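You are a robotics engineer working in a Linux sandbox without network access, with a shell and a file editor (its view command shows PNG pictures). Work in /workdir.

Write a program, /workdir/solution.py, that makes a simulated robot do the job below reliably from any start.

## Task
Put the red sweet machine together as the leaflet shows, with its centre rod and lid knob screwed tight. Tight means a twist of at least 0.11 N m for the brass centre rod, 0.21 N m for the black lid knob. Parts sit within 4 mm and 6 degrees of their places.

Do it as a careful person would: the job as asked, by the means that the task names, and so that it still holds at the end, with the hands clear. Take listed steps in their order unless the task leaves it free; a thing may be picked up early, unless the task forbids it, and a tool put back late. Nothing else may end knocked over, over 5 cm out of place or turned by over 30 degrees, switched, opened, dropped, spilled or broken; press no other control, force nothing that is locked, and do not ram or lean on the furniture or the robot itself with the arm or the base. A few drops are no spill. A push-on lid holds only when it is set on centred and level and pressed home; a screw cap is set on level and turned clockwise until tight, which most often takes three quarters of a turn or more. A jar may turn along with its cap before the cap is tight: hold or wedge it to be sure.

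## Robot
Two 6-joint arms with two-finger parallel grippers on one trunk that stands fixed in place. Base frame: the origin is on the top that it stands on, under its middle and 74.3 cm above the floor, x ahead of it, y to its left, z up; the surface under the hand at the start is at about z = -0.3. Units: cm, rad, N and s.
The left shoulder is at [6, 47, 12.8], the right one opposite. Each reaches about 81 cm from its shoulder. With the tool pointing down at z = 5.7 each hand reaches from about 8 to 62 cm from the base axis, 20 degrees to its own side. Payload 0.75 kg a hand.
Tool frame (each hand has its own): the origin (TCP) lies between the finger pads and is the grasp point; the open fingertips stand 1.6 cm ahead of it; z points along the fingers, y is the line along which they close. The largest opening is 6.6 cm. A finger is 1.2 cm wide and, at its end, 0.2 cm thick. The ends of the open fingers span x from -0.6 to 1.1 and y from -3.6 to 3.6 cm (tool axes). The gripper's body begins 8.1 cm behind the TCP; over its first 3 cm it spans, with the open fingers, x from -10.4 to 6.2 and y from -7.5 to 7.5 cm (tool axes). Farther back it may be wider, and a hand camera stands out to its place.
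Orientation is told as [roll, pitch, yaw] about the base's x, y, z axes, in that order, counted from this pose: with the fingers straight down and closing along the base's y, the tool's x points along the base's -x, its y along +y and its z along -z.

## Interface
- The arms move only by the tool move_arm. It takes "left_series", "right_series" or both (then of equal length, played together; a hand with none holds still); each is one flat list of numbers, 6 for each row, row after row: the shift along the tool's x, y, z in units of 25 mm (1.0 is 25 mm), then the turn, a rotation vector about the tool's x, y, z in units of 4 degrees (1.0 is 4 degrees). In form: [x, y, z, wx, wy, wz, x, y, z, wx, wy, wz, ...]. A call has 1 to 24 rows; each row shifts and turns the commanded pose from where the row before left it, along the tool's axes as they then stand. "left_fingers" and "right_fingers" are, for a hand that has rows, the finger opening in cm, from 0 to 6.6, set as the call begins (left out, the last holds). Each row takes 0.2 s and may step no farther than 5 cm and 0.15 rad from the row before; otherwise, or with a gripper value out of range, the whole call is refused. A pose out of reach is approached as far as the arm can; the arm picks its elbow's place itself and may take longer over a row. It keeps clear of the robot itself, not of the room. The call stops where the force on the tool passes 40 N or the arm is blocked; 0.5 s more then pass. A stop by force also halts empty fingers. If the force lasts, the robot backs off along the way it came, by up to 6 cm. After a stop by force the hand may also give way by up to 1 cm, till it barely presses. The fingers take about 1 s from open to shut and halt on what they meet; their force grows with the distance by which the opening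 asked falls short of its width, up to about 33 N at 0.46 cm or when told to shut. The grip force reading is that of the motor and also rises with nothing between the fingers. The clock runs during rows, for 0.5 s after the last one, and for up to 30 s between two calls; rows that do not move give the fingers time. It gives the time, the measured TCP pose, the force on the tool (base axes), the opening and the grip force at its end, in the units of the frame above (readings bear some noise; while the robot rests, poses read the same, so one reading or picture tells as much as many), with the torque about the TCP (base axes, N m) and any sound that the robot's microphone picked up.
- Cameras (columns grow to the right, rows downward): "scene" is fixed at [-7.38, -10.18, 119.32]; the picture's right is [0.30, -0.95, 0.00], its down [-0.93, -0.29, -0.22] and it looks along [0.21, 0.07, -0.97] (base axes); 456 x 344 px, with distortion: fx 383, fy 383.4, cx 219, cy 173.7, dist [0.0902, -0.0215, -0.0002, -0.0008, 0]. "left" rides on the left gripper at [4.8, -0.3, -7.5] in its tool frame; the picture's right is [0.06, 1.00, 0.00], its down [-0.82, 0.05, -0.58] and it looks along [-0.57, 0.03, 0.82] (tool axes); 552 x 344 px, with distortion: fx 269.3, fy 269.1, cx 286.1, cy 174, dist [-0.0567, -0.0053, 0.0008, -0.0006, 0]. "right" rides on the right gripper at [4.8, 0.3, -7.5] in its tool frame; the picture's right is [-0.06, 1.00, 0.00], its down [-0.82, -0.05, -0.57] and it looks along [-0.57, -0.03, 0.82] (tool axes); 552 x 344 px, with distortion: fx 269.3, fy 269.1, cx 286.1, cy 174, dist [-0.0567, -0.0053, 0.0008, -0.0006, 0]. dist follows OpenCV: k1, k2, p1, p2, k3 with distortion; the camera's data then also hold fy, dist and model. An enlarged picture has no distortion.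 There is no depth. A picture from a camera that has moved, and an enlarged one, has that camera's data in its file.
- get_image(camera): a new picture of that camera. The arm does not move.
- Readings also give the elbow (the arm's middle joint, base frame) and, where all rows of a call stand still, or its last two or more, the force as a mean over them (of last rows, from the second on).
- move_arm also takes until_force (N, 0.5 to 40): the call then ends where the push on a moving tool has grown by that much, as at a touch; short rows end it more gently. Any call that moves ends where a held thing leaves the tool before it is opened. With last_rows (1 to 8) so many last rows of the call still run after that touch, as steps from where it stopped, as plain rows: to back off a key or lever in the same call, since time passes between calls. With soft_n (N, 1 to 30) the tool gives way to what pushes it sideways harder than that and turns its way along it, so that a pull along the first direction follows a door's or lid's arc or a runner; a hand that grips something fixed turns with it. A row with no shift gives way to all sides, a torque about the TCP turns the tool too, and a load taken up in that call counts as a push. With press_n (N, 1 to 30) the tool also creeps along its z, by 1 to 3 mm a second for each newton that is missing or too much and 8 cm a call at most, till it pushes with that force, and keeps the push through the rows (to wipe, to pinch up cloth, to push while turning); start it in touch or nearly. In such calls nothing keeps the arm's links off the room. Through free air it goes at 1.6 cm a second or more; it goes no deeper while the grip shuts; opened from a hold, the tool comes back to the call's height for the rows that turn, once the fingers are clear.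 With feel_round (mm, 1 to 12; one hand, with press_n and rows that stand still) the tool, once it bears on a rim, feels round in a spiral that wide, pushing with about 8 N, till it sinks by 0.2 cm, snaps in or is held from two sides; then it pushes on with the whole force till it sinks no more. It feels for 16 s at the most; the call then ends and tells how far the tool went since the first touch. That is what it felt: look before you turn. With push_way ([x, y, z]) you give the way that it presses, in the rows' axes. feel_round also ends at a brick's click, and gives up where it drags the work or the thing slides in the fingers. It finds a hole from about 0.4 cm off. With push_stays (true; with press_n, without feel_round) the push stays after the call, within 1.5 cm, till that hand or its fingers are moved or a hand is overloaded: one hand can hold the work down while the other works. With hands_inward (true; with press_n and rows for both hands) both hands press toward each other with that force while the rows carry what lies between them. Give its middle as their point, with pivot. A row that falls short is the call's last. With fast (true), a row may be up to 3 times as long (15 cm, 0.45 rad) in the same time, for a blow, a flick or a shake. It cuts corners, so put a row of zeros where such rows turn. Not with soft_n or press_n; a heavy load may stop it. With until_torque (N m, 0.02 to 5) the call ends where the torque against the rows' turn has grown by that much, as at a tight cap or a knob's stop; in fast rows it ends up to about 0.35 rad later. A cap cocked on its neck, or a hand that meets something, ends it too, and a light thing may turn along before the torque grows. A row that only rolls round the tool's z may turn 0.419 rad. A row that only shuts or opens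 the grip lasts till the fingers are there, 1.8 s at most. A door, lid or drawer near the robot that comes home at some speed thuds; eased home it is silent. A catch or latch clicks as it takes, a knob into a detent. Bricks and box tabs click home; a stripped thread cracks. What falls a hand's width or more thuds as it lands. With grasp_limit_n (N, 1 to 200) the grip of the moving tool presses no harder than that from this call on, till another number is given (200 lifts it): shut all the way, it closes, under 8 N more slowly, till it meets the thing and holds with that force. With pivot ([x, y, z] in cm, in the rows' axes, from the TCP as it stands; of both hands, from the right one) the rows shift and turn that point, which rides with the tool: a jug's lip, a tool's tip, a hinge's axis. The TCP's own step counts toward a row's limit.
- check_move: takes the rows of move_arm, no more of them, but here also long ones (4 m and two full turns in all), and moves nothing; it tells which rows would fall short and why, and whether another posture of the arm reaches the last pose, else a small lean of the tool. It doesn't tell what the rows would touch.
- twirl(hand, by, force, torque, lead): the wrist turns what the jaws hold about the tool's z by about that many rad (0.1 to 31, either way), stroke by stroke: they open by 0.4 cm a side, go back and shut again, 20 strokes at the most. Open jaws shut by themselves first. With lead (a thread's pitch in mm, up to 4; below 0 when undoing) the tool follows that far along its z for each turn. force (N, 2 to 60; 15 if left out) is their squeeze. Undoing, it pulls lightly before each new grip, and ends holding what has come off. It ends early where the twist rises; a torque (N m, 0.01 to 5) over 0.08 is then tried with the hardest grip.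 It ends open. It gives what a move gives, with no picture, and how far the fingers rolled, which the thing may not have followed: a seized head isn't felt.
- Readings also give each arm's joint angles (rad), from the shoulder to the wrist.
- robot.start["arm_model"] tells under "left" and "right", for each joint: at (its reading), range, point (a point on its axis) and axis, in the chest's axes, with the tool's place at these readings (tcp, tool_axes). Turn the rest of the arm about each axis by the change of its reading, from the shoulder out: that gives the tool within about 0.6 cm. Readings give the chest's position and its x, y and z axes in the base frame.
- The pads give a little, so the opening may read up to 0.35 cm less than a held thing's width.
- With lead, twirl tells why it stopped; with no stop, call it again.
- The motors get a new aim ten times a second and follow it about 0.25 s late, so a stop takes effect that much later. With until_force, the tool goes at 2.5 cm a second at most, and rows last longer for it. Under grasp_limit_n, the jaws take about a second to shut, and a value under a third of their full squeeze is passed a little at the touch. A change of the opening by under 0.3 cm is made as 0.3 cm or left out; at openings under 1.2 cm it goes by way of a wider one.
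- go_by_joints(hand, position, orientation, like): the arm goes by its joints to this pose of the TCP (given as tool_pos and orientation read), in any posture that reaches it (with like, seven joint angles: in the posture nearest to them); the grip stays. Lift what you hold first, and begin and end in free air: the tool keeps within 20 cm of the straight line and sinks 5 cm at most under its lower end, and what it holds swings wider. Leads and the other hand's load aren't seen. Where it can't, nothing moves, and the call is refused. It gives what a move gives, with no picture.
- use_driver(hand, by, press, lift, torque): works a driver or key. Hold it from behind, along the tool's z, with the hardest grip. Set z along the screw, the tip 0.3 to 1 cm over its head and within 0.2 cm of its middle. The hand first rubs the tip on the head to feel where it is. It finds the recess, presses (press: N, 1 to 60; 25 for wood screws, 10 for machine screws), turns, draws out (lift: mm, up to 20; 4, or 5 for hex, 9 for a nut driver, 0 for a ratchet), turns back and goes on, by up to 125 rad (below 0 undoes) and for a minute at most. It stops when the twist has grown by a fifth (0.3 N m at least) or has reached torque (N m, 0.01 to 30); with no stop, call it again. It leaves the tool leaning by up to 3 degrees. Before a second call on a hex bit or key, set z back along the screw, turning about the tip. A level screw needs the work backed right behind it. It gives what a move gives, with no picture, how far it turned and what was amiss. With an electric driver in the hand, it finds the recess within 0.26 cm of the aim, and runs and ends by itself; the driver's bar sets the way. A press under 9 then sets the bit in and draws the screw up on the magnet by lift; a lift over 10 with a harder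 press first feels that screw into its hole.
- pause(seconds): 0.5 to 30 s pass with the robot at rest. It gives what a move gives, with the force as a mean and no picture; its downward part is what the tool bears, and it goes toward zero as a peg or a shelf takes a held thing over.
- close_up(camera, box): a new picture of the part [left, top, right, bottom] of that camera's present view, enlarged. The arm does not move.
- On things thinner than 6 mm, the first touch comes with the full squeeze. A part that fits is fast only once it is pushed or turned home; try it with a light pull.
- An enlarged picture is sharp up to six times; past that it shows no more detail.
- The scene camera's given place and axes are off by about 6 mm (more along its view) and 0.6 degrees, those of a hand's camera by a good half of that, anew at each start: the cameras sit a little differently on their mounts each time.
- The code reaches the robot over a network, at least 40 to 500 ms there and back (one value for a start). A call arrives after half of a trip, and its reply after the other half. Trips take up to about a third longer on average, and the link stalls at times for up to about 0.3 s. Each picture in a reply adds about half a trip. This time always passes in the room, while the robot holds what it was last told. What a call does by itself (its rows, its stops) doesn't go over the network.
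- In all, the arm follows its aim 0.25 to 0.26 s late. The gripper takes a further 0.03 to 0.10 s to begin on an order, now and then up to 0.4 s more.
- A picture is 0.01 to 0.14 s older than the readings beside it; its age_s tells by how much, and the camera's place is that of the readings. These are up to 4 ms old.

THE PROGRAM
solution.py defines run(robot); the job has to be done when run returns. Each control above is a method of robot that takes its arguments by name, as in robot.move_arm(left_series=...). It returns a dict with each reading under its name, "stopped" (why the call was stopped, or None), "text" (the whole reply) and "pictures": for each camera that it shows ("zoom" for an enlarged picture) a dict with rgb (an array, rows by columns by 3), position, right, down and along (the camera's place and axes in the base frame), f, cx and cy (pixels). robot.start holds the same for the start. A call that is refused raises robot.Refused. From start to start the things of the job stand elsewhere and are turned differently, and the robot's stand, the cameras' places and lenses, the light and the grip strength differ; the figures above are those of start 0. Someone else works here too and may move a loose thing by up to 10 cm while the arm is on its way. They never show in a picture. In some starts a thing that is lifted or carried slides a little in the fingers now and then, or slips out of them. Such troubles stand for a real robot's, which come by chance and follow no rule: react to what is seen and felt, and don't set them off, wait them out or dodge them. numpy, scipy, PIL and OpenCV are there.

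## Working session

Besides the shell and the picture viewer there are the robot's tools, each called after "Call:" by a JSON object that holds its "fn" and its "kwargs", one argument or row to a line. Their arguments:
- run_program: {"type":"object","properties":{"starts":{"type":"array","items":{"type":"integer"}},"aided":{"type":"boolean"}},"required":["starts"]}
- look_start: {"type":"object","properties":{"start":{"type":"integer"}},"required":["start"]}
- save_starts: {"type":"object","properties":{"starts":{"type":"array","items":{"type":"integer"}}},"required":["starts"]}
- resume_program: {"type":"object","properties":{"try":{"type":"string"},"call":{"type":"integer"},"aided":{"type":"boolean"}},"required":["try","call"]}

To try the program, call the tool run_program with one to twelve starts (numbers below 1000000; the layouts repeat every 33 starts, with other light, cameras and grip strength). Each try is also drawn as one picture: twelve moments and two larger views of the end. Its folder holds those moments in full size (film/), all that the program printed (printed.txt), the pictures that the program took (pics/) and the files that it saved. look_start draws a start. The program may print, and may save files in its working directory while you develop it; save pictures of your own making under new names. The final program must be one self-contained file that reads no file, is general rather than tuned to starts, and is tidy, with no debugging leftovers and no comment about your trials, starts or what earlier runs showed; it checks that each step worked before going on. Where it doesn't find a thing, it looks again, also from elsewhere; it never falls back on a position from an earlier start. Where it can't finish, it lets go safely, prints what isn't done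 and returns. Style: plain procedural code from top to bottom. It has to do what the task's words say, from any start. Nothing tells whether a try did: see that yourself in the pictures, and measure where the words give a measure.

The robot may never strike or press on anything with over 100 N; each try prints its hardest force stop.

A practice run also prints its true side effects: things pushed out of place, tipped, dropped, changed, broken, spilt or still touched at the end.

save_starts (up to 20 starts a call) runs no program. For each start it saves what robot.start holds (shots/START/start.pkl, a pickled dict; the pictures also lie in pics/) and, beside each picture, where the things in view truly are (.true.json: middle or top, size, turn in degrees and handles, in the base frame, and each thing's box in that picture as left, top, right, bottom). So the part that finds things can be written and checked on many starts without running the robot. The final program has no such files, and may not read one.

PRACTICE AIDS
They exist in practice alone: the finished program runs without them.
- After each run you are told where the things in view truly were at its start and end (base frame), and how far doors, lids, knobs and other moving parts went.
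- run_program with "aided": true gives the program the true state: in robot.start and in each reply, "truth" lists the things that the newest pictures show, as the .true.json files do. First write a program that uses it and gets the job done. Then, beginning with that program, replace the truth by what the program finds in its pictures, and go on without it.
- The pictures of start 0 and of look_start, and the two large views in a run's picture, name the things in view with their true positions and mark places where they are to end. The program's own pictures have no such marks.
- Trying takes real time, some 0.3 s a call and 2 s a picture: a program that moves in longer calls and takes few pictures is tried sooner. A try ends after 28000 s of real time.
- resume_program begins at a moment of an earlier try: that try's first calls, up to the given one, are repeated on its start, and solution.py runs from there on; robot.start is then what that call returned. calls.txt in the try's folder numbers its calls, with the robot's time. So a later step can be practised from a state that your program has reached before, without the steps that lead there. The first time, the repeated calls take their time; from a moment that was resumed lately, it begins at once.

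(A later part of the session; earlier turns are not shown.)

Call:
{"fn": "run_program", "kwargs": {
  "starts": [152,153,154,155,156,157,158,159,160,161,162,163],
  "aided": true
}}

```text
start 152: the program ran to its end; ended at 2608 s after 1383 calls; force stops 0; side effects: none; picture: runs/045_start152/film.png
truly, at the start (base frame, cm): red sweet machine body middle [26.0, 1.6, 6.4], turned -90.0 degrees; grooved corner post middle [41.2, -16.7, 6.6], turned -108.0 degrees; grooved corner post middle [47.6, -18.7, 6.6], turned -108.0 degrees; grooved corner post middle [39.1, -23.4, 6.6], turned -108.0 degrees; grooved corner post middle [45.4, -25.4, 6.6], turned -108.0 degrees; yellow-edged window pane middle [23.3, 31.0, 5.6], turned -87.0 degrees; yellow-edged window pane middle [28.3, 31.2, 5.6], turned -87.0 degrees; yellow-edged window pane middle [33.7, 31.5, 5.6], turned -87.0 degrees; yellow-edged window pane middle [38.7, 31.8, 5.6], turned -87.0 degrees; coin plate middle [2.7, -17.5, 1.0], turned -2.0 degrees; white dispensing wheel middle [10.7, 18.8, 0.8], turned -15.0 degrees; blue stirrer middle [28.6, 18.2, 0.3], turned -79.0 degrees; square red lid middle [36.8, -39.8, 1.0], turned -166.0 degrees; brass centre rod middle [39.6, -4.9, 5.6], turned -86.0 degrees; black lid knob middle [48.1, 1.7, 0.5], turned -119.0 degrees; holed post rack middle [39.6, -19.9, 0.6], turned -108.0 degrees
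truly, at the end (base frame, cm): red sweet machine body middle [26.0, 1.6, 6.4], turned -90.0 degrees; grooved corner post middle [22.5, 6.8, 14.7], turned -90.0 degrees; grooved corner post middle [22.5, -3.6, 14.7], turned 91.0 degrees; grooved corner post middle [32.9, -3.5, 14.7], turned 180.0 degrees; yellow-edged window pane middle [22.4, 1.7, 15.5], turned 90.0 degrees; yellow-edged window pane middle [27.8, -3.5, 15.5], turned -180.0 degrees; yellow-edged window pane middle [33.0, 1.7, 15.5], turned -90.0 degrees; yellow-edged window pane middle [27.7, 6.8, 15.5], turned 180.0 degrees; coin plate middle [19.3, 1.6, 7.3], turned -90.0 degrees; white dispensing wheel middle [27.7, 1.6, 9.5], turned 145.0 degrees; blue stirrer middle [27.8, 1.6, 11.4], turned -92.0 degrees; square red lid middle [27.7, 1.5, 21.7], turned 180.0 degrees; brass centre rod middle [27.7, 1.6, 18.1], turned -70.0 degrees; black lid knob middle [27.7, 1.6, 24.0], turned 178.0 degrees; slotted pane rack middle [31.0, 31.4, 0.9], turned -87.0 degrees
[168] faces
[297] Trying again: the stirrer isn't where it was
[549] The rod held a twist of 0.24 N m.
[638] Trying again: the post 2 isn't held as planned
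[770] Trying again: the post 4 isn't held as planned
[1375] The knob held a twist of 0.34 N m.
[1382] The sweet machine is assembled.

start 153: the program ran to its end; ended at 2548 s after 1307 calls; force stops 0; side effects: none; picture: runs/045_start153/film.png
truly, at the start (base frame, cm): red sweet machine body middle [23.5, 5.2, 6.7], turned -108.0 degrees; grooved corner post middle [36.6, -19.6, 6.8], turned -107.0 degrees; grooved corner post middle [43.0, -21.6, 6.8], turned -107.0 degrees; grooved corner post middle [34.5, -26.3, 6.8], turned -107.0 degrees; grooved corner post middle [40.9, -28.3, 6.8], turned -107.0 degrees; yellow-edged window pane middle [23.0, 34.9, 5.9], turned -115.0 degrees; yellow-edged window pane middle [27.5, 32.8, 5.9], turned -115.0 degrees; yellow-edged window pane middle [32.4, 30.5, 5.9], turned -115.0 degrees; yellow-edged window pane middle [37.0, 28.4, 5.9], turned -115.0 degrees; coin plate middle [20.0, -18.0, 1.3], turned 101.0 degrees; white dispensing wheel middle [50.5, 24.8, 1.0], turned -28.0 degrees; blue stirrer middle [45.4, 8.6, 0.5], turned 157.0 degrees; square red lid middle [36.1, -42.4, 1.2], turned -176.0 degrees; brass centre rod middle [48.9, -5.1, 5.8], turned -94.0 degrees; black lid knob middle [37.4, -10.3, 0.7], turned -79.0 degrees; holed post rack middle [35.1, -22.8, 0.8], turned -107.0 degrees
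truly, at the end (base frame, cm): red sweet machine body middle [23.5, 5.2, 6.7], turned -108.0 degrees; grooved corner post middle [21.9, 11.2, 14.9], turned -109.0 degrees; grooved corner post middle [18.6, 1.4, 14.9], turned 162.0 degrees; grooved corner post middle [28.5, -1.9, 14.9], turned 163.0 degrees; grooved corner post middle [31.7, 7.9, 14.9], turned -109.0 degrees; yellow-edged window pane middle [20.3, 6.3, 15.8], turned 72.0 degrees; yellow-edged window pane middle [26.8, 9.6, 15.8], turned 162.0 degrees; yellow-edged window pane middle [30.1, 3.1, 15.8], turned 72.0 degrees; yellow-edged window pane middle [23.5, -0.3, 15.8], turned 162.0 degrees; coin plate middle [17.1, 7.3, 7.5], turned -108.0 degrees; white dispensing wheel middle [25.2, 4.6, 9.7], turned 136.0 degrees; blue stirrer middle [25.2, 4.6, 11.6], turned 161.0 degrees; square red lid middle [25.1, 4.6, 21.9], turned 71.0 degrees; brass centre rod middle [25.2, 4.7, 18.3], turned -129.0 degrees; black lid knob middle [25.2, 4.7, 24.2], turned -99.0 degrees; slotted pane rack middle [29.8, 31.8, 1.1], turned -115.0 degrees
[169] faces
[514] The rod held a twist of 0.17 N m.
[1132] Trying again: the knob isn't held as planned
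[1298] The knob held a twist of 0.33 N m.
[1306] The sweet machine is assembled.

start 154: the program ran to its end; ended at 2670 s after 1304 calls; force stops 0; side effects: none; picture: runs/045_start154/film.png
truly, at the start (base frame, cm): red sweet machine body middle [18.3, 0.1, 6.7], turned 37.0 degrees; grooved corner post middle [27.8, -18.5, 6.9], turned -88.0 degrees; grooved corner post middle [34.4, -18.2, 6.9], turned -88.0 degrees; grooved corner post middle [28.0, -25.5, 6.9], turned -88.0 degrees; grooved corner post middle [34.7, -25.2, 6.9], turned -88.0 degrees; yellow-edged window pane middle [27.9, 33.4, 5.9], turned -103.0 degrees; yellow-edged window pane middle [32.8, 32.3, 5.9], turned -103.0 degrees; yellow-edged window pane middle [38.0, 31.1, 5.9], turned -103.0 degrees; yellow-edged window pane middle [42.9, 30.0, 5.9], turned -103.0 degrees; coin plate middle [39.0, 7.4, 1.3], turned 172.0 degrees; white dispensing wheel middle [37.0, 13.4, 1.1], turned -96.0 degrees; blue stirrer middle [14.7, 25.0, 0.6], turned -91.0 degrees; square red lid middle [31.6, -39.2, 1.3], turned 85.0 degrees; brass centre rod middle [35.4, -12.1, 5.9], turned -104.0 degrees; black lid knob middle [41.1, -5.8, 0.8], turned 64.0 degrees; holed post rack middle [27.4, -22.0, 0.9], turned -88.0 degrees
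truly, at the end (base frame, cm): red sweet machine body middle [18.3, 0.1, 6.7], turned 37.0 degrees; grooved corner post middle [24.5, 0.5, 15.0], turned -143.0 degrees; grooved corner post middle [16.3, -5.8, 15.0], turned -143.0 degrees; grooved corner post middle [9.9, 2.4, 15.0], turned -142.0 degrees; grooved corner post middle [18.2, 8.8, 15.0], turned -143.0 degrees; yellow-edged window pane middle [21.4, 4.7, 15.8], turned 127.0 degrees; yellow-edged window pane middle [13.1, -1.8, 15.8], turned 128.0 degrees; yellow-edged window pane middle [14.1, 5.6, 15.8], turned -143.0 degrees; coin plate middle [22.3, -5.2, 7.6], turned 37.0 degrees; white dispensing wheel middle [17.2, 1.6, 9.8], turned -81.0 degrees; blue stirrer middle [17.2, 1.5, 11.7], turned -52.0 degrees; square red lid middle [17.2, 1.3, 22.0], turned 37.0 degrees; brass centre rod middle [17.2, 1.5, 18.4], turned 70.0 degrees; black lid knob middle [17.2, 1.5, 24.3], turned -25.0 degrees; slotted pane rack middle [35.2, 31.8, 1.2], turned -103.0 degrees
[163] faces
[522] The rod held a twist of 0.18 N m.
[1295] The knob held a twist of 0.31 N m.
[1303] The sweet machine is assembled.

start 155: the program ran to its end; ended at 2693 s after 1461 calls; force stops 0; side effects: none; picture: runs/045_start155/film.png
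truly, at the start (base frame, cm): red sweet machine body middle [26.1, 2.4, 6.8], turned -96.0 degrees; grooved corner post middle [28.9, -19.9, 7.0], turned -79.0 degrees; grooved corner post middle [35.5, -18.7, 7.0], turned -79.0 degrees; grooved corner post middle [30.2, -26.8, 7.0], turned -79.0 degrees; grooved corner post middle [36.8, -25.6, 7.0], turned -79.0 degrees; yellow-edged window pane middle [26.6, 32.6, 6.0], turned -86.0 degrees; yellow-edged window pane middle [31.6, 32.9, 6.0], turned -86.0 degrees; yellow-edged window pane middle [37.0, 33.3, 6.0], turned -86.0 degrees; yellow-edged window pane middle [42.0, 33.6, 6.0], turned -86.0 degrees; coin plate middle [47.6, -19.1, 1.4], turned 117.0 degrees; white dispensing wheel middle [24.7, 17.2, 1.2], turned -98.0 degrees; blue stirrer middle [41.1, 20.1, 0.7], turned -100.0 degrees; square red lid middle [40.8, -43.7, 1.4], turned 91.0 degrees; brass centre rod middle [39.7, -5.8, 5.9], turned -55.0 degrees; black lid knob middle [21.0, -11.3, 0.9], turned 36.0 degrees; holed post rack middle [29.0, -23.5, 1.0], turned -79.0 degrees
truly, at the end (base frame, cm): red sweet machine body middle [26.1, 2.4, 6.8], turned -96.0 degrees; grooved corner post middle [32.5, -3.5, 15.1], turned 174.0 degrees; grooved corner post middle [33.5, 6.9, 15.1], turned -97.0 degrees; grooved corner post middle [23.2, 7.9, 15.1], turned -95.0 degrees; grooved corner post middle [22.1, -2.5, 15.1], turned 173.0 degrees; yellow-edged window pane middle [22.7, 2.7, 15.9], turned 85.0 degrees; yellow-edged window pane middle [28.3, 7.4, 15.9], turned 174.0 degrees; yellow-edged window pane middle [27.3, -3.0, 15.9], turned -6.0 degrees; yellow-edged window pane middle [33.0, 1.6, 15.9], turned 85.0 degrees; coin plate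 middle [19.5, 3.0, 7.7], turned -96.0 degrees; white dispensing wheel middle [27.8, 2.1, 9.9], turned 144.0 degrees; blue stirrer middle [27.8, 2.2, 11.8], turned -96.0 degrees; square red lid middle [27.8, 2.2, 22.0], turned -7.0 degrees; brass centre rod middle [27.8, 2.2, 18.5], turned -120.0 degrees; black lid knob middle [27.8, 2.2, 24.3], turned -59.0 degrees; slotted pane rack middle [34.3, 33.1, 1.3], turned -86.0 degrees
[214] on its back
[588] The rod held a twist of 0.19 N m.
[1328] Trying again: something is in the way of the left hand
[1452] The knob held a twist of 0.33 N m.
[1459] The sweet machine is assembled.

start 156: the program ran to its end; ended at 2645 s after 1381 calls; force stops 0; side effects: none; picture: runs/045_start156/film.png
truly, at the start (base frame, cm): red sweet machine body middle [20.7, -2.9, 6.3], turned 84.0 degrees; grooved corner post middle [32.0, -15.5, 6.5], turned -88.0 degrees; grooved corner post middle [38.7, -15.3, 6.5], turned -88.0 degrees; grooved corner post middle [32.2, -22.5, 6.5], turned -88.0 degrees; grooved corner post middle [38.9, -22.3, 6.5], turned -88.0 degrees; yellow-edged window pane middle [14.9, 29.2, 5.5], turned -92.0 degrees; yellow-edged window pane middle [19.9, 29.1, 5.5], turned -92.0 degrees; yellow-edged window pane middle [25.3, 28.9, 5.5], turned -92.0 degrees; yellow-edged window pane middle [30.3, 28.7, 5.5], turned -92.0 degrees; coin plate middle [22.1, -35.2, 0.9], turned -130.0 degrees; white dispensing wheel middle [32.9, 14.2, 0.7], turned -101.0 degrees; blue stirrer middle [43.9, -1.4, 0.2], turned 17.0 degrees; square red lid middle [42.2, -36.2, 0.9], turned -43.0 degrees; brass centre rod middle [45.9, -8.6, 5.4], turned -109.0 degrees; black lid knob middle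 [41.9, 21.6, 0.4], turned 92.0 degrees; holed post rack middle [31.6, -19.0, 0.5], turned -88.0 degrees
truly, at the end (base frame, cm): red sweet machine body middle [20.7, -2.9, 6.3], turned 84.0 degrees; grooved corner post middle [13.4, -7.3, 14.6], turned -96.0 degrees; grooved corner post middle [14.4, 3.0, 14.6], turned -96.0 degrees; grooved corner post middle [23.7, -8.4, 14.6], turned -96.0 degrees; yellow-edged window pane middle [13.9, -2.1, 15.4], turned 84.0 degrees; yellow-edged window pane middle [18.6, -7.9, 15.4], turned -5.0 degrees; white dispensing wheel middle [19.0, -2.6, 9.4], turned -34.0 degrees; square red lid middle [19.0, -2.8, 21.5], turned -6.0 degrees; black lid knob middle [19.1, -2.7, 23.8], turned -4.0 degrees; slotted pane rack middle [22.6, 29.0, 0.8], turned -92.0 degrees
[205] on its back
[354] Trying again: the stirrer isn't where it was
[594] The rod held a twist of 0.22 N m.
[1371] The knob held a twist of 0.29 N m.
[1379] The sweet machine is assembled.

start 157: the program ran to its end; ended at 2444 s after 1312 calls; force stops 0; side effects: none; picture: runs/045_start157/film.png
truly, at the start (base frame, cm): red sweet machine body middle [24.8, 1.3, 6.1], turned 5.0 degrees; grooved corner post middle [31.1, -12.8, 6.2], turned -88.0 degrees; grooved corner post middle [37.8, -12.5, 6.2], turned -88.0 degrees; grooved corner post middle [31.4, -19.8, 6.2], turned -88.0 degrees; grooved corner post middle [38.1, -19.5, 6.2], turned -88.0 degrees; yellow-edged window pane middle [20.7, 32.5, 5.3], turned -71.0 degrees; yellow-edged window pane middle [25.4, 34.1, 5.3], turned -71.0 degrees; yellow-edged window pane middle [30.5, 35.8, 5.3], turned -71.0 degrees; yellow-edged window pane middle [35.2, 37.4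, 5.3], turned -71.0 degrees; coin plate middle [51.8, -25.7, 0.7], turned 6.0 degrees; white dispensing wheel middle [29.8, 17.7, 0.4], turned -103.0 degrees; blue stirrer middle [42.6, 11.4, -0.1], turned 163.0 degrees; square red lid middle [26.3, -40.9, 0.6], turned -71.0 degrees; brass centre rod middle [40.5, 0.0, 5.2], turned -93.0 degrees; black lid knob middle [9.5, 16.1, 0.1], turned 106.0 degrees; holed post rack middle [30.8, -16.3, 0.2], turned -88.0 degrees
truly, at the end (base frame, cm): red sweet machine body middle [24.8, 1.3, 6.1], turned 5.0 degrees; grooved corner post middle [19.0, 7.7, 14.3], turned -85.0 degrees; grooved corner post middle [19.9, -2.7, 14.3], turned -175.0 degrees; grooved corner post middle [30.2, -1.8, 14.3], turned -175.0 degrees; grooved corner post middle [29.3, 8.6, 14.3], turned -85.0 degrees; yellow-edged window pane middle [29.8, 3.5, 15.2], turned 95.0 degrees; yellow-edged window pane middle [24.2, 8.1, 15.2], turned -175.0 degrees; yellow-edged window pane middle [25.1, -2.2, 15.2], turned 5.0 degrees; yellow-edged window pane middle [19.4, 2.6, 15.2], turned 95.0 degrees; coin plate middle [25.4, -5.4, 6.9], turned 5.0 degrees; white dispensing wheel middle [24.6, 3.0, 9.1], turned -116.0 degrees; blue stirrer middle [24.6, 2.9, 11.0], turned -176.0 degrees; square red lid middle [24.6, 2.9, 21.3], turned -85.0 degrees; brass centre rod middle [24.6, 3.0, 17.7], turned -170.0 degrees; black lid knob middle [24.6, 3.0, 23.6], turned 108.0 degrees; slotted pane rack middle [27.8, 35.0, 0.5], turned -71.0 degrees
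[163] faces
[508] The rod held a twist of 0.18 N m.
[1303] The knob held a twist of 0.35 N m.
[1311] The sweet machine is assembled.

start 158: the program ran to its end; ended at 2643 s after 1407 calls; force stops 0; side effects: none; picture: runs/045_start158/film.png
truly, at the start (base frame, cm): red sweet machine body middle [26.7, 4.8, 6.8], turned -94.0 degrees; grooved corner post middle [13.6, -12.9, 6.9], turned -95.0 degrees; grooved corner post middle [20.2, -13.5, 6.9], turned -95.0 degrees; grooved corner post middle [12.9, -19.9, 6.9], turned -95.0 degrees; grooved corner post middle [19.6, -20.5, 6.9], turned -95.0 degrees; yellow-edged window pane middle [20.4, 35.4, 6.0], turned -106.0 degrees; yellow-edged window pane middle [25.2, 34.0, 6.0], turned -106.0 degrees; yellow-edged window pane middle [30.4, 32.5, 6.0], turned -106.0 degrees; yellow-edged window pane middle [35.2, 31.1, 6.0], turned -106.0 degrees; coin plate middle [42.1, -1.6, 1.4], turned 146.0 degrees; white dispensing wheel middle [18.6, 19.2, 1.1], turned -98.0 degrees; blue stirrer middle [4.7, 14.3, 0.6], turned -49.0 degrees; square red lid middle [33.6, -23.7, 1.3], turned 159.0 degrees; brass centre rod middle [28.5, -10.0, 5.9], turned -72.0 degrees; black lid knob middle [-2.3, -25.2, 0.8], turned -13.0 degrees; holed post rack middle [12.7, -16.4, 0.9], turned -95.0 degrees
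truly, at the end (base frame, cm): red sweet machine body middle [26.7, 4.8, 6.8], turned -94.0 degrees; grooved corner post middle [23.7, 10.3, 15.0], turned -94.0 degrees; grooved corner post middle [22.8, -0.1, 15.0], turned 175.0 degrees; grooved corner post middle [33.2, -0.9, 15.0], turned -94.0 degrees; yellow-edged window pane middle [23.3, 5.2, 15.9], turned 85.0 degrees; yellow-edged window pane middle [28.9, 9.9, 15.9], turned 175.0 degrees; yellow-edged window pane middle [33.6, 4.4, 15.9], turned 86.0 degrees; yellow-edged window pane middle [28.1, -0.4, 15.9], turned -5.0 degrees; coin plate middle [20.0, 5.4, 7.6], turned -94.0 degrees; white dispensing wheel middle [28.4, 4.8, 9.8], turned 145.0 degrees; blue stirrer middle [28.4, 4.7, 11.7], turned 175.0 degrees; square red lid middle [28.3, 4.6, 22.0], turned 85.0 degrees; brass centre rod middle [28.4, 4.7, 18.5], turned -99.0 degrees; black lid knob middle [28.4, 4.7, 24.3], turned 97.0 degrees; slotted pane rack middle [27.7, 33.3, 1.2], turned -106.0 degrees
[221] on its back
[562] The rod held a twist of 0.21 N m.
[683] Trying again: the post 4 doesn't go into its seat
[1191] Trying again: the knob isn't where it was
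[1399] The knob held a twist of 0.32 N m.
[1406] The sweet machine is assembled.

start 159: the program ran to its end; ended at 2650 s after 1418 calls; force stops 0; side effects: none; picture: runs/045_start159/film.png
truly, at the start (base frame, cm): red sweet machine body middle [32.0, 0.4, 6.1], turned -90.0 degrees; grooved corner post middle [24.7, -17.8, 6.3], turned -77.0 degrees; grooved corner post middle [31.2, -16.3, 6.3], turned -77.0 degrees; grooved corner post middle [26.3, -24.7, 6.3], turned -77.0 degrees; grooved corner post middle [32.8, -23.1, 6.3], turned -77.0 degrees; yellow-edged window pane middle [27.8, 31.2, 5.3], turned -91.0 degrees; yellow-edged window pane middle [32.8, 31.1, 5.3], turned -91.0 degrees; yellow-edged window pane middle [38.2, 31.0, 5.3], turned -91.0 degrees; yellow-edged window pane middle [43.2, 30.9, 5.3], turned -91.0 degrees; coin plate middle [48.8, -39.9, 0.7], turned 79.0 degrees; white dispensing wheel middle [34.3, 17.9, 0.5], turned -98.0 degrees; blue stirrer middle [10.6, 9.4, 0.0], turned -103.0 degrees; square red lid middle [25.6, -46.1, 0.7], turned 38.0 degrees; brass centre rod middle [48.3, -5.3, 5.2], turned -113.0 degrees; black lid knob middle [40.8, -26.1, 0.2], turned 85.0 degrees; slotted pane rack middle [35.5, 31.0, 0.6], turned -91.0 degrees
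truly, at the end (base frame, cm): red sweet machine body middle [32.0, 0.4, 6.1], turned -90.0 degrees; grooved corner post middle [38.9, -4.8, 14.4], turned 179.0 degrees; grooved corner post middle [28.6, 5.6, 14.4], turned -90.0 degrees; grooved corner post middle [28.5, -4.8, 14.4], turned 89.0 degrees; yellow-edged window pane middle [28.5, 0.4, 15.2], turned 89.0 degrees; yellow-edged window pane middle [33.7, -4.8, 15.2], turned 0.0 degrees; yellow-edged window pane middle [39.0, 0.3, 15.2], turned 90.0 degrees; yellow-edged window pane middle [33.8, 5.5, 15.2], turned 179.0 degrees; coin plate middle [25.3, 0.5, 7.0], turned -90.0 degrees; white dispensing wheel middle [33.7, 0.4, 9.2], turned -88.0 degrees; square red lid middle [33.7, 0.3, 21.4], turned -91.0 degrees; brass centre rod middle [33.7, 0.4, 17.8], turned -91.0 degrees; black lid knob middle [33.7, 0.4, 23.7], turned -84.0 degrees; slotted pane rack middle [35.4, 31.1, 0.6], turned -91.0 degrees
[205] on its back
[593] The rod held a twist of 0.19 N m.
[953] The right arm goes on by relative steps: it found no way there; nothing moved
[1410] The knob held a twist of 0.27 N m.
[1417] The sweet machine is assembled.

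start 160: the program ran to its end; ended at 2606 s after 1308 calls; force stops 0; side effects: none; picture: runs/045_start160/film.png
truly, at the start (base frame, cm): red sweet machine body middle [22.9, 5.2, 6.5], turned -84.0 degrees; grooved corner post middle [19.4, -17.0, 6.6], turned -103.0 degrees; grooved corner post middle [25.9, -18.5, 6.6], turned -103.0 degrees; grooved corner post middle [17.8, -23.8, 6.6], turned -103.0 degrees; grooved corner post middle [24.3, -25.3, 6.6], turned -103.0 degrees; yellow-edged window pane middle [12.0, 22.2, 5.7], turned -62.0 degrees; yellow-edged window pane middle [16.4, 24.6, 5.7], turned -62.0 degrees; yellow-edged window pane middle [21.2, 27.2, 5.7], turned -62.0 degrees; yellow-edged window pane middle [25.6, 29.5, 5.7], turned -62.0 degrees; coin plate middle [43.2, -15.1, 1.1], turned -83.0 degrees; white dispensing wheel middle [39.8, 10.0, 0.8], turned 152.0 degrees; blue stirrer middle [43.2, -1.9, 0.3], turned -79.0 degrees; square red lid middle [36.2, -41.2, 1.0], turned 48.0 degrees; brass centre rod middle [35.6, -8.5, 5.6], turned -65.0 degrees; black lid knob middle [33.1, -16.9, 0.5], turned -16.0 degrees; holed post rack middle [18.1, -20.3, 0.6], turned -103.0 degrees
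truly, at the end (base frame, cm): red sweet machine body middle [22.9, 5.2, 6.5], turned -84.0 degrees; grooved corner post middle [29.3, 11.1, 14.7], turned -84.0 degrees; grooved corner post middle [18.9, 10.0, 14.7], turned -84.0 degrees; grooved corner post middle [20.0, -0.3, 14.7], turned 96.0 degrees; yellow-edged window pane middle [24.0, 10.5, 15.6], turned -174.0 degrees; yellow-edged window pane middle [19.4, 4.8, 15.6], turned -84.0 degrees; yellow-edged window pane middle [29.8, 6.0, 15.6], turned -84.0 degrees; yellow-edged window pane middle [25.2, 0.2, 15.6], turned -174.0 degrees; coin plate middle [16.3, 4.4, 7.3], turned -84.0 degrees; white dispensing wheel middle [24.6, 5.3, 9.5], turned 35.0 degrees; blue stirrer middle [24.6, 5.3, 11.4], turned -83.0 degrees; square red lid middle [24.5, 5.3, 21.7], turned 96.0 degrees; brass centre rod middle [24.6, 5.4, 18.2], turned -121.0 degrees; black lid knob middle [24.6, 5.4, 24.0], turned -74.0 degrees; slotted pane rack middle [18.8, 25.9, 0.9], turned -62.0 degrees
[163] faces
[510] The rod held a twist of 0.18 N m.
[699] Trying again: the post 4 isn't where it was
[1300] The knob held a twist of 0.31 N m.
[1307] The sweet machine is assembled.

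start 161: the program ran to its end; ended at 2544 s after 1359 calls; force stops 0; side effects: none; picture: runs/045_start161/film.png
truly, at the start (base frame, cm): red sweet machine body middle [29.5, 5.4, 6.3], turned -88.0 degrees; grooved corner post middle [33.6, -13.5, 6.4], turned -93.0 degrees; grooved corner post middle [40.3, -13.9, 6.4], turned -93.0 degrees; grooved corner post middle [33.2, -20.5, 6.4], turned -93.0 degrees; grooved corner post middle [39.9, -20.8, 6.4], turned -93.0 degrees; yellow-edged window pane middle [22.4, 33.4, 5.5], turned -74.0 degrees; yellow-edged window pane middle [27.2, 34.7, 5.5], turned -74.0 degrees; yellow-edged window pane middle [32.4, 36.2, 5.5], turned -74.0 degrees; yellow-edged window pane middle [37.2, 37.6, 5.5], turned -74.0 degrees; coin plate middle [46.6, -28.5, 0.9], turned -133.0 degrees; white dispensing wheel middle [23.7, 19.7, 0.6], turned -84.0 degrees; blue stirrer middle [46.5, 11.6, 0.1], turned 84.0 degrees; square red lid middle [24.4, -34.6, 0.8], turned -126.0 degrees; brass centre rod middle [44.2, -0.9, 5.4], turned -74.0 degrees; black lid knob middle [31.7, -6.3, 0.3], turned -6.0 degrees; holed post rack middle [32.9, -16.9, 0.4], turned -93.0 degrees
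truly, at the end (base frame, cm): red sweet machine body middle [29.5, 5.4, 6.3], turned -88.0 degrees; grooved corner post middle [36.6, 0.5, 14.5], turned 2.0 degrees; grooved corner post middle [25.8, 10.5, 14.5], turned -88.0 degrees; grooved corner post middle [26.2, 0.1, 14.5], turned -178.0 degrees; grooved corner post middle [36.2, 10.9, 14.5], turned 2.0 degrees; yellow-edged window pane middle [31.0, 10.7, 15.4], turned -178.0 degrees; yellow-edged window pane middle [26.0, 5.3, 15.4], turned 92.0 degrees; yellow-edged window pane middle [36.4, 5.7, 15.4], turned 92.0 degrees; yellow-edged window pane middle [31.3, 0.3, 15.4], turned -177.0 degrees; coin plate middle [22.8, 5.2, 7.1], turned -88.0 degrees; white dispensing wheel middle [31.2, 5.6, 9.3], turned 151.0 degrees; blue stirrer middle [31.1, 5.6, 11.2], turned -88.0 degrees; square red lid middle [31.1, 5.5, 21.5], turned 92.0 degrees; brass centre rod middle [31.2, 5.5, 17.9], turned -127.0 degrees; black lid knob middle [31.2, 5.5, 23.8], turned -50.0 degrees; slotted pane rack middle [29.7, 35.5, 0.7], turned -74.0 degrees
[165] faces
[296] Trying again: the stirrer isn't where it was
[394] Trying again: the rod has slipped out of the fingers
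[581] The rod held a twist of 0.35 N m.
[1351] The knob held a twist of 0.31 N m.
[1358] The sweet machine is assembled.

start 162: the program ran to its end; ended at 2440 s after 1354 calls; force stops 0; side effects: none; picture: runs/045_start162/film.png
truly, at the start (base frame, cm): red sweet machine body middle [30.6, -1.1, 6.6], turned -90.0 degrees; grooved corner post middle [35.5, -19.4, 6.7], turned -93.0 degrees; grooved corner post middle [42.2, -19.8, 6.7], turned -93.0 degrees; grooved corner post middle [35.1, -26.4, 6.7], turned -93.0 degrees; grooved corner post middle [41.8, -26.8, 6.7], turned -93.0 degrees; yellow-edged window pane middle [17.2, 28.9, 5.8], turned -97.0 degrees; yellow-edged window pane middle [22.1, 28.3, 5.8], turned -97.0 degrees; yellow-edged window pane middle [27.5, 27.6, 5.8], turned -97.0 degrees; yellow-edged window pane middle [32.4, 27.0, 5.8], turned -97.0 degrees; coin plate middle [16.8, -21.3, 1.2], turned -1.0 degrees; white dispensing wheel middle [46.1, 8.1, 1.0], turned -81.0 degrees; blue stirrer middle [26.9, 14.1, 0.5], turned -105.0 degrees; square red lid middle [27.7, -42.8, 1.2], turned 107.0 degrees; brass centre rod middle [35.1, -12.7, 5.7], turned -90.0 degrees; black lid knob middle [17.4, 8.1, 0.7], turned 14.0 degrees; slotted pane rack middle [24.8, 27.9, 1.1], turned -97.0 degrees
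truly, at the end (base frame, cm): red sweet machine body middle [30.6, -1.1, 6.6], turned -90.0 degrees; grooved corner post middle [27.1, 4.2, 14.8], turned -90.0 degrees; grooved corner post middle [37.4, -6.3, 14.8], turned 179.0 degrees; grooved corner post middle [27.0, -6.2, 14.8], turned 90.0 degrees; yellow-edged window pane middle [32.2, -6.2, 15.7], turned 0.0 degrees; yellow-edged window pane middle [37.5, -1.1, 15.7], turned 89.0 degrees; yellow-edged window pane middle [27.1, -1.0, 15.7], turned 89.0 degrees; yellow-edged window pane middle [32.3, 4.1, 15.7], turned 179.0 degrees; coin plate middle [23.9, -1.1, 7.5], turned -90.0 degrees; white dispensing wheel middle [32.2, -1.0, 9.7], turned 31.0 degrees; blue stirrer middle [32.2, -1.0, 11.6], turned -91.0 degrees; square red lid middle [32.2, -1.2, 21.8], turned 89.0 degrees; brass centre rod middle [32.3, -1.1, 18.3], turned -63.0 degrees; black lid knob middle [32.3, -1.1, 24.1], turned 62.0 degrees; slotted pane rack middle [24.7, 27.9, 1.1], turned -97.0 degrees
[165] faces
[563] The rod held a twist of 0.24 N m.
[1037] The left arm goes on by relative steps: it found no way there; nothing moved
[1346] The knob held a twist of 0.32 N m.
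[1353] The sweet machine is assembled.

start 163: the program ran to its end; ended at 2575 s after 1332 calls; force stops 0; side effects: none; picture: runs/045_start163/film.png
truly, at the start (base frame, cm): red sweet machine body middle [21.9, 7.8, 6.5], turned -76.0 degrees; grooved corner post middle [30.9, -13.4, 6.6], turned -92.0 degrees; grooved corner post middle [37.6, -13.7, 6.6], turned -92.0 degrees; grooved corner post middle [30.7, -20.4, 6.6], turned -92.0 degrees; grooved corner post middle [37.4, -20.7, 6.6], turned -92.0 degrees; yellow-edged window pane middle [20.1, 30.8, 5.7], turned -63.0 degrees; yellow-edged window pane middle [24.6, 33.0, 5.7], turned -63.0 degrees; yellow-edged window pane middle [29.4, 35.5, 5.7], turned -63.0 degrees; yellow-edged window pane middle [33.9, 37.7, 5.7], turned -63.0 degrees; coin plate middle [13.1, -13.2, 1.1], turned -81.0 degrees; white dispensing wheel middle [0.0, 23.4, 0.8], turned 33.0 degrees; blue stirrer middle [40.1, 9.1, 0.3], turned -53.0 degrees; square red lid middle [46.6, -33.9, 1.0], turned 29.0 degrees; brass centre rod middle [23.3, -5.6, 5.6], turned -70.0 degrees; black lid knob middle [37.4, -3.0, 0.5], turned 126.0 degrees; holed post rack middle [30.3, -16.9, 0.6], turned -92.0 degrees
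truly, at the end (base frame, cm): red sweet machine body middle [21.9, 7.8, 6.5], turned -76.0 degrees; grooved corner post middle [27.3, 14.5, 14.7], turned -166.0 degrees; grooved corner post middle [19.8, 1.9, 14.7], turned -165.0 degrees; grooved corner post middle [29.9, 4.5, 14.7], turned -76.0 degrees; grooved corner post middle [17.2, 11.9, 14.7], turned -76.0 degrees; yellow-edged window pane middle [28.6, 9.5, 15.6], turned -76.0 degrees; yellow-edged window pane middle [24.9, 3.2, 15.6], turned -166.0 degrees; yellow-edged window pane middle [18.5, 6.9, 15.6], turned 104.0 degrees; yellow-edged window pane middle [22.3, 13.2, 15.6], turned -166.0 degrees; coin plate middle [15.4, 6.0, 7.3], turned -76.0 degrees; white dispensing wheel middle [23.6, 8.1, 9.5], turned -75.0 degrees; blue stirrer middle [23.6, 8.2, 11.4], turned 18.0 degrees; square red lid middle [23.5, 8.1, 21.7], turned 14.0 degrees; brass centre rod middle [23.6, 8.2, 18.2], turned -111.0 degrees; black lid knob middle [23.6, 8.2, 24.0], turned 135.0 degrees; slotted pane rack middle [26.9, 34.2, 0.9], turned -63.0 degrees
[207] on its back
[580] The rod held a twist of 0.19 N m.
[1324] The knob held a twist of 0.29 N m.
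[1331] The sweet machine is assembled.
```

```bash
cd /workdir; for d in runs/045_start*; do echo -n "${d##*start}: "; sed -n '1,/CHECKPOINT coin plate t=[1-9]\|PICK wheel/p' $d/log.txt | grep "PICK coin\|hold coin" | sed -E 's/.*PICK coin plate (.).* tilt (-?[0-9]+) (.*)/\1\2\3/; s/.*hold coin.* (co:[0-9.]+\/[0-9]+) .*TRUE.*yaw(.*)/\1 yaw\2/' | tr -s ' ' | tr '\n' ';'; echo; done; echo; grep -B7 -A6 "in the way" runs/045_start155/log.txt | cut -c1-230; for s in 159 162; do grep -B3 -A2 "relative steps" runs/045_start$s/log.txt | cut -c1-150; done; grep "^95[1-4] " runs/045_start159/motion.txt | cut -c1-110; grep "^103[5-8] " runs/045_start162/motion.txt | cut -c1-110; grep stroke runs/045_start159/log.txt | tail -5 | cut -c1-200;  grep -B5 "rod held" runs/045_start161/log.txt | cut -c1-200
```

```text
152: r-8[0. 0. 4.8];co:0.75/137 yaw 0 tilt 1 err [ 0.02 0.01 -0. ];
153: r8[0. 0. 4.8];co:0.72/141 yaw 0 tilt 0 err [ 0.04 -0.06 0.1 ];
154: l0[0. 0. 4.8];co:0.78/160 yaw 1 tilt 0 err [-0.02 -0.07 -0. ];
155: r45[0. 0. 4.7];
156: r0[0. 0. 4.7];
157: r0[0. 0. 4.8];co:0.77/176 yaw 0 tilt 2 err [0.04 0.01 0.06];
158: l-16[0. 0. 4.7];
159: r-8[0. 0. 4.7];
160: r16[0. 0. 4.8];co:0.87/167 yaw 1 tilt 1 err [-0.01 -0.04 0.04];
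161: r-35[0. 0. 4.8];co:0.77/144 yaw 0 tilt 3 err [ 0.02 -0.01 0.08];
162: r-16[0. 0. 4.8];co:0.80/138 yaw 0 tilt 0 err [ 0.08 0.01 -0. ];
163: r0[0. 0. 4.7];

[1315]   width 3.1
[1316]   width 3.1
[1318]   stroke 9.6 9(-2 0 -2) 10(-9 -4 1) 14(-13 -3 2)
[1322]   width 3.1
[1323]   width 3.1
[1324]   width 3.1
[1325]   stroke 12.0 11(-1 -2 5) 10(-5 -2 6) 15(-9 -3 9)
[1328] PRINT Trying again: something is in the way of the left hand
[1331] SCREW knob left 8 27
[1334] look knob kn:0.68/30 kn:0.70/31 kn:0.75/33 kn:0.77/34 kn:0.80/35 kn:0.70/31 kn:0.76/34 (-0.13 0.00 -0.10|-0.0 0.0 0.0) TRUE [ 0.02  0.01 24.65] yaw 103 tilt 0  err [ 0.03 -0.13 -0.12]
[1338] look knob kn:0.73/64 kn:0.77/33 kn:0.79/34 kn:0.64/28 kn:0.49/21 kn:0.77/33 kn:0.70/30 (0.07 -0.04 0.04|-0.1 -0.0 -0.4) TRUE [ 0.02  0.01 24.65] yaw 103 tilt 0  err [ 0.05 -0.05 -0.08]
[1354]   width 3.1
[1355]   width 3.07
[1356]   width 3.07
[944] PICK pane 4 right tilt -35 [0.  0.  9.8]
[946] look pane 4 pa:0.83/170 pa:0.81/165 pa:0.72/151 pa:0.83/170 pa:0.58/108 pa:0.84/172 pa:0.71/142 pa:0.85/174 pa:0.89/186 (-0.02 0.07 0.13|-0.3 1.
[950] look pane 4 pa:0.77/263 pa:0.77/263 pa:0.77/266 pa:0.67/88 pa:0.52/63 pa:0.66/87 pa:0.73/94 pa:0.65/86 pa:0.55/64 (-0.04 -0.05 -0.00|0.4 -0.9 -0
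[953] PRINT The right arm goes on by relative steps: it found no way there; nothing moved
[957]   settled (-0.03 -0.02 0.07|-0.4 -0.7 -0.5) from 0.12
[958]   width 0.2
[1031] look pane 4 pa:0.87/270 pa:0.87/270 pa:0.87/270 pa:0.88/127 pa:0.73/90 pa:0.88/127 pa:0.62/86 pa:0.85/125 pa:0.88/127 (0.01 -0.04 0.01|-0.5 0.0
[1034]   settled (0.05 0.04 0.03|0.0 0.0 0.1) from 0.06
[1035]   width 0.2
[1037] PRINT The left arm goes on by relative steps: it found no way there; nothing moved
[1052] hold pane 4 bo:0.85/105 bo:0.87/76 bo:0.83/54 pa:0.74/369 pa:0.74/369 pa:0.74/369 (-0.00 -0.00 0.01|0.4 -0.0 0.1) TRUE [ 5.2  -0.1  28.65] yaw 
[1053]   settled (0.10 0.03 -0.20|-0.2 -0.1 -0.1) from 0.22
951 1 0 0 1.3733 -0.3295 1.7515 -0.2538 1.0979 -2.7987 1.3764 -0.3286 1.7576 -0.2553 1.1 -2.796 1.3789 -0.3282
952 1 0 0 1.3492 -0.2423 1.7811 -0.2493 0.9971 -2.7985 1.3516 -0.2416 1.7851 -0.2548 1.0022 -2.793 1.3764 -0.3
954 1 0 0 1.3462 -0.2331 1.7845 -0.2491 0.9829 -2.7986 1.3497 -0.2308 1.7865 -0.2548 0.993 -2.793 1.3516 -0.24
1035 1 0 0 1.2742 -0.1053 1.5227 -0.1017 1.3049 -2.8586 1.2771 -0.102 1.5241 -0.1054 1.3065 -2.854 1.2755 -0.1
1036 0 0 0 -1.1451 0.4172 0.9497 -0.514 1.3204 -2.2193 -1.1456 0.4257 0.9653 -0.5111 1.3185 -2.213 -1.1451 0.4
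1038 0 0 0 -1.0784 0.3567 0.8251 -0.5318 1.4845 -2.2395 -1.0792 0.3883 0.8449 -0.5291 1.4783 -2.232 -1.1456 0.
[1363]   stroke 22.1 13(-2 -3 2) 9(-4 -2 0) 11(-1 -4 0) 14(-4 -4 0) 17(-3 -3 0)
[1384]   stroke 23.8 10(0 0 1) 12(-1 0 1) 12(0 0 1) 7(-1 -1 -2) 7(-1 -1 -1) 6(0 -2 1) 6(0 -1 1) 3(0 -3 3) 7(0 -4 5) 12(-1 -3 3) 9(-2 -3 3) 11(0 -5 3) 14(0 -5 4) 14(0 -6 4) 15(0 -5 3) 14(-1 -5 4) 13(-2
[1393]   stroke 24.8 12(-12 0 18) 10(-11 0 17) 10(-13 -2 18) 20(-3 -2 14) 23(-3 -4 16) 24(-3 -5 16)
[1402]   stroke 25.1 32(-6 0 41) 30(-2 0 39) 27(-1 0 39)
[1408]   stroke 25.4 25(6 -3 -8) 24(12 -3 -9) 30(14 -2 -10)
[573]   width 1.91
[574]   stroke 25.1 22(-8 -3 4)
[577]   width 1.91
[578]   width 1.91
[579]   stroke 25.3 17(-2 -1 6) 40(-6 0 5)
[581] PRINT The rod held a twist of 0.35 N m.
```

```bash
cd /workdir; grep -h SOUND runs/0*/log.txt | sed 's/.*SOUND//' | sort | uniq -c; for s in 155 156 158 159 163; do sed -n '/FOUND coin/,/PICK wheel/p' runs/045_start$s/log.txt | grep "PICK coin\|hold coin" | sed -E 's/.*PICK coin plate (.).* tilt (-?[0-9]+) (.*)/\1\2\3/; s/.*hold coin.* (co:[0-9.]+\/[0-9]+) .*TRUE.*yaw(.*)/\1 yaw\2/' | tr -s ' ' | tr '\n' ';'; echo; done; for d in runs/045_start*; do echo "${d##*start}: $(grep 'SCREW knob' $d/log.txt | tail -1 | cut -d' ' -f4-)"; grep stroke $d/log.txt | tail -4 | sed -E 's/\([-0-9 ]+\)//g; s/.*stroke//' | tr '\n' '|'; echo; done
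```

```text
      8  heard: thud
r0[ 0. -1.5 2.75];l0[0. 0. 4.7];co:0.65/138 yaw 0 tilt 2 err [-0.03 -0.02 -0.01];
r0[ 0. -1.5 2.75];l-8[0. 0. 4.7];co:0.85/152 yaw 1 tilt 1 err [-0.09 0. -0. ];
l0[ 0. -1.5 2.75];r16[0. 0. 4.7];co:0.69/147 yaw -1 tilt 1 err [ 0.15 -0.01 0.01];
r-25[ 0. -1.5 2.75];co:0.75/171 yaw -1 tilt 0 err [-0.01 -0.07 -0.02];
r0[ 0. -1.5 2.75];l0[0. 0. 4.7];co:0.79/166 yaw 0 tilt 0 err [-0.04 -0.06 0.1 ];
152: left 8 22
 23.1 9 7 11 5 10 8 10 6 10| 25.1 7 8 14 8 6 5 10 18 13 23 28| 25.4 26 28 39| 25.5 38|
153: left 0 57
 22.4 5 6 7 4 7 10 5 7 8 0 11| 25.6 6 1 1 3 3 2 5 7 5 4 5 6 8 13 22 22 22| 25.9 30 32 33| 26.0 38|
154: left 0 58
 22.8 7 6 3 7 11 7 9 11 7 6 4 8| 25.2 6 9 5 8 5 9 10 15 12 9 19 22 27| 25.4 32 33| 25.6 31 36|
155: left 8 27
 25.5 13 13 16 18 22| 25.8 26 24 25| 26.0 12 35| 26.2 32 38|
156: right 0 58
 22.8 0 2 3 7 2 6 7 9 2 7 3 4| 25.2 4 3 6 1 2 5 6 1 5 7 18 16 17| 25.5 27 30 31| 25.6 34|
157: left 0 58
 22.8 8 3 5 4 5 4 2 5 3 6 3 5| 25.6 9 8 7 8 2 5 6 5 4 6 10 14 18 23 22| 25.9 27 31 40| 26.0 36|
158: left 8 40
 24.8 3 7 12 7 9 9 11 10 9 11 8 18 23 20| 25.1 18 26 26| 25.4 25 28 36| 25.5 37|
159: left 16 18
 23.8 10 12 12 7 7 6 6 3 7 12 9 11 14 14 15 14 13| 24.8 12 10 10 20 23 24| 25.1 32 30 27| 25.4 25 24 30|
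160: left 0 57
 22.4 11 4 11 3 6 5 3 7 7 6 5| 25.2 6 5 8 5 6 5 10 5 4 3 15 9 21 27 22| 25.5 28 30 32| 25.7 26 36|
161: left 8 37
 25.0 5 9 4 8 7 10 5 4 11 5 6 10 5 10 6 16 22 19| 25.3 16 27 22| 25.6 30 32 32| 25.7 36|
162: right 16 20
 25.1 20 25 28| 25.4 21 27 28| 25.5 37| 25.6 37|
163: left 0 58
 25.0 7 4 7 7 7 6 3 6 10 16 18 22| 25.3 25 23 28| 25.5 32 34| 25.6 33|
```

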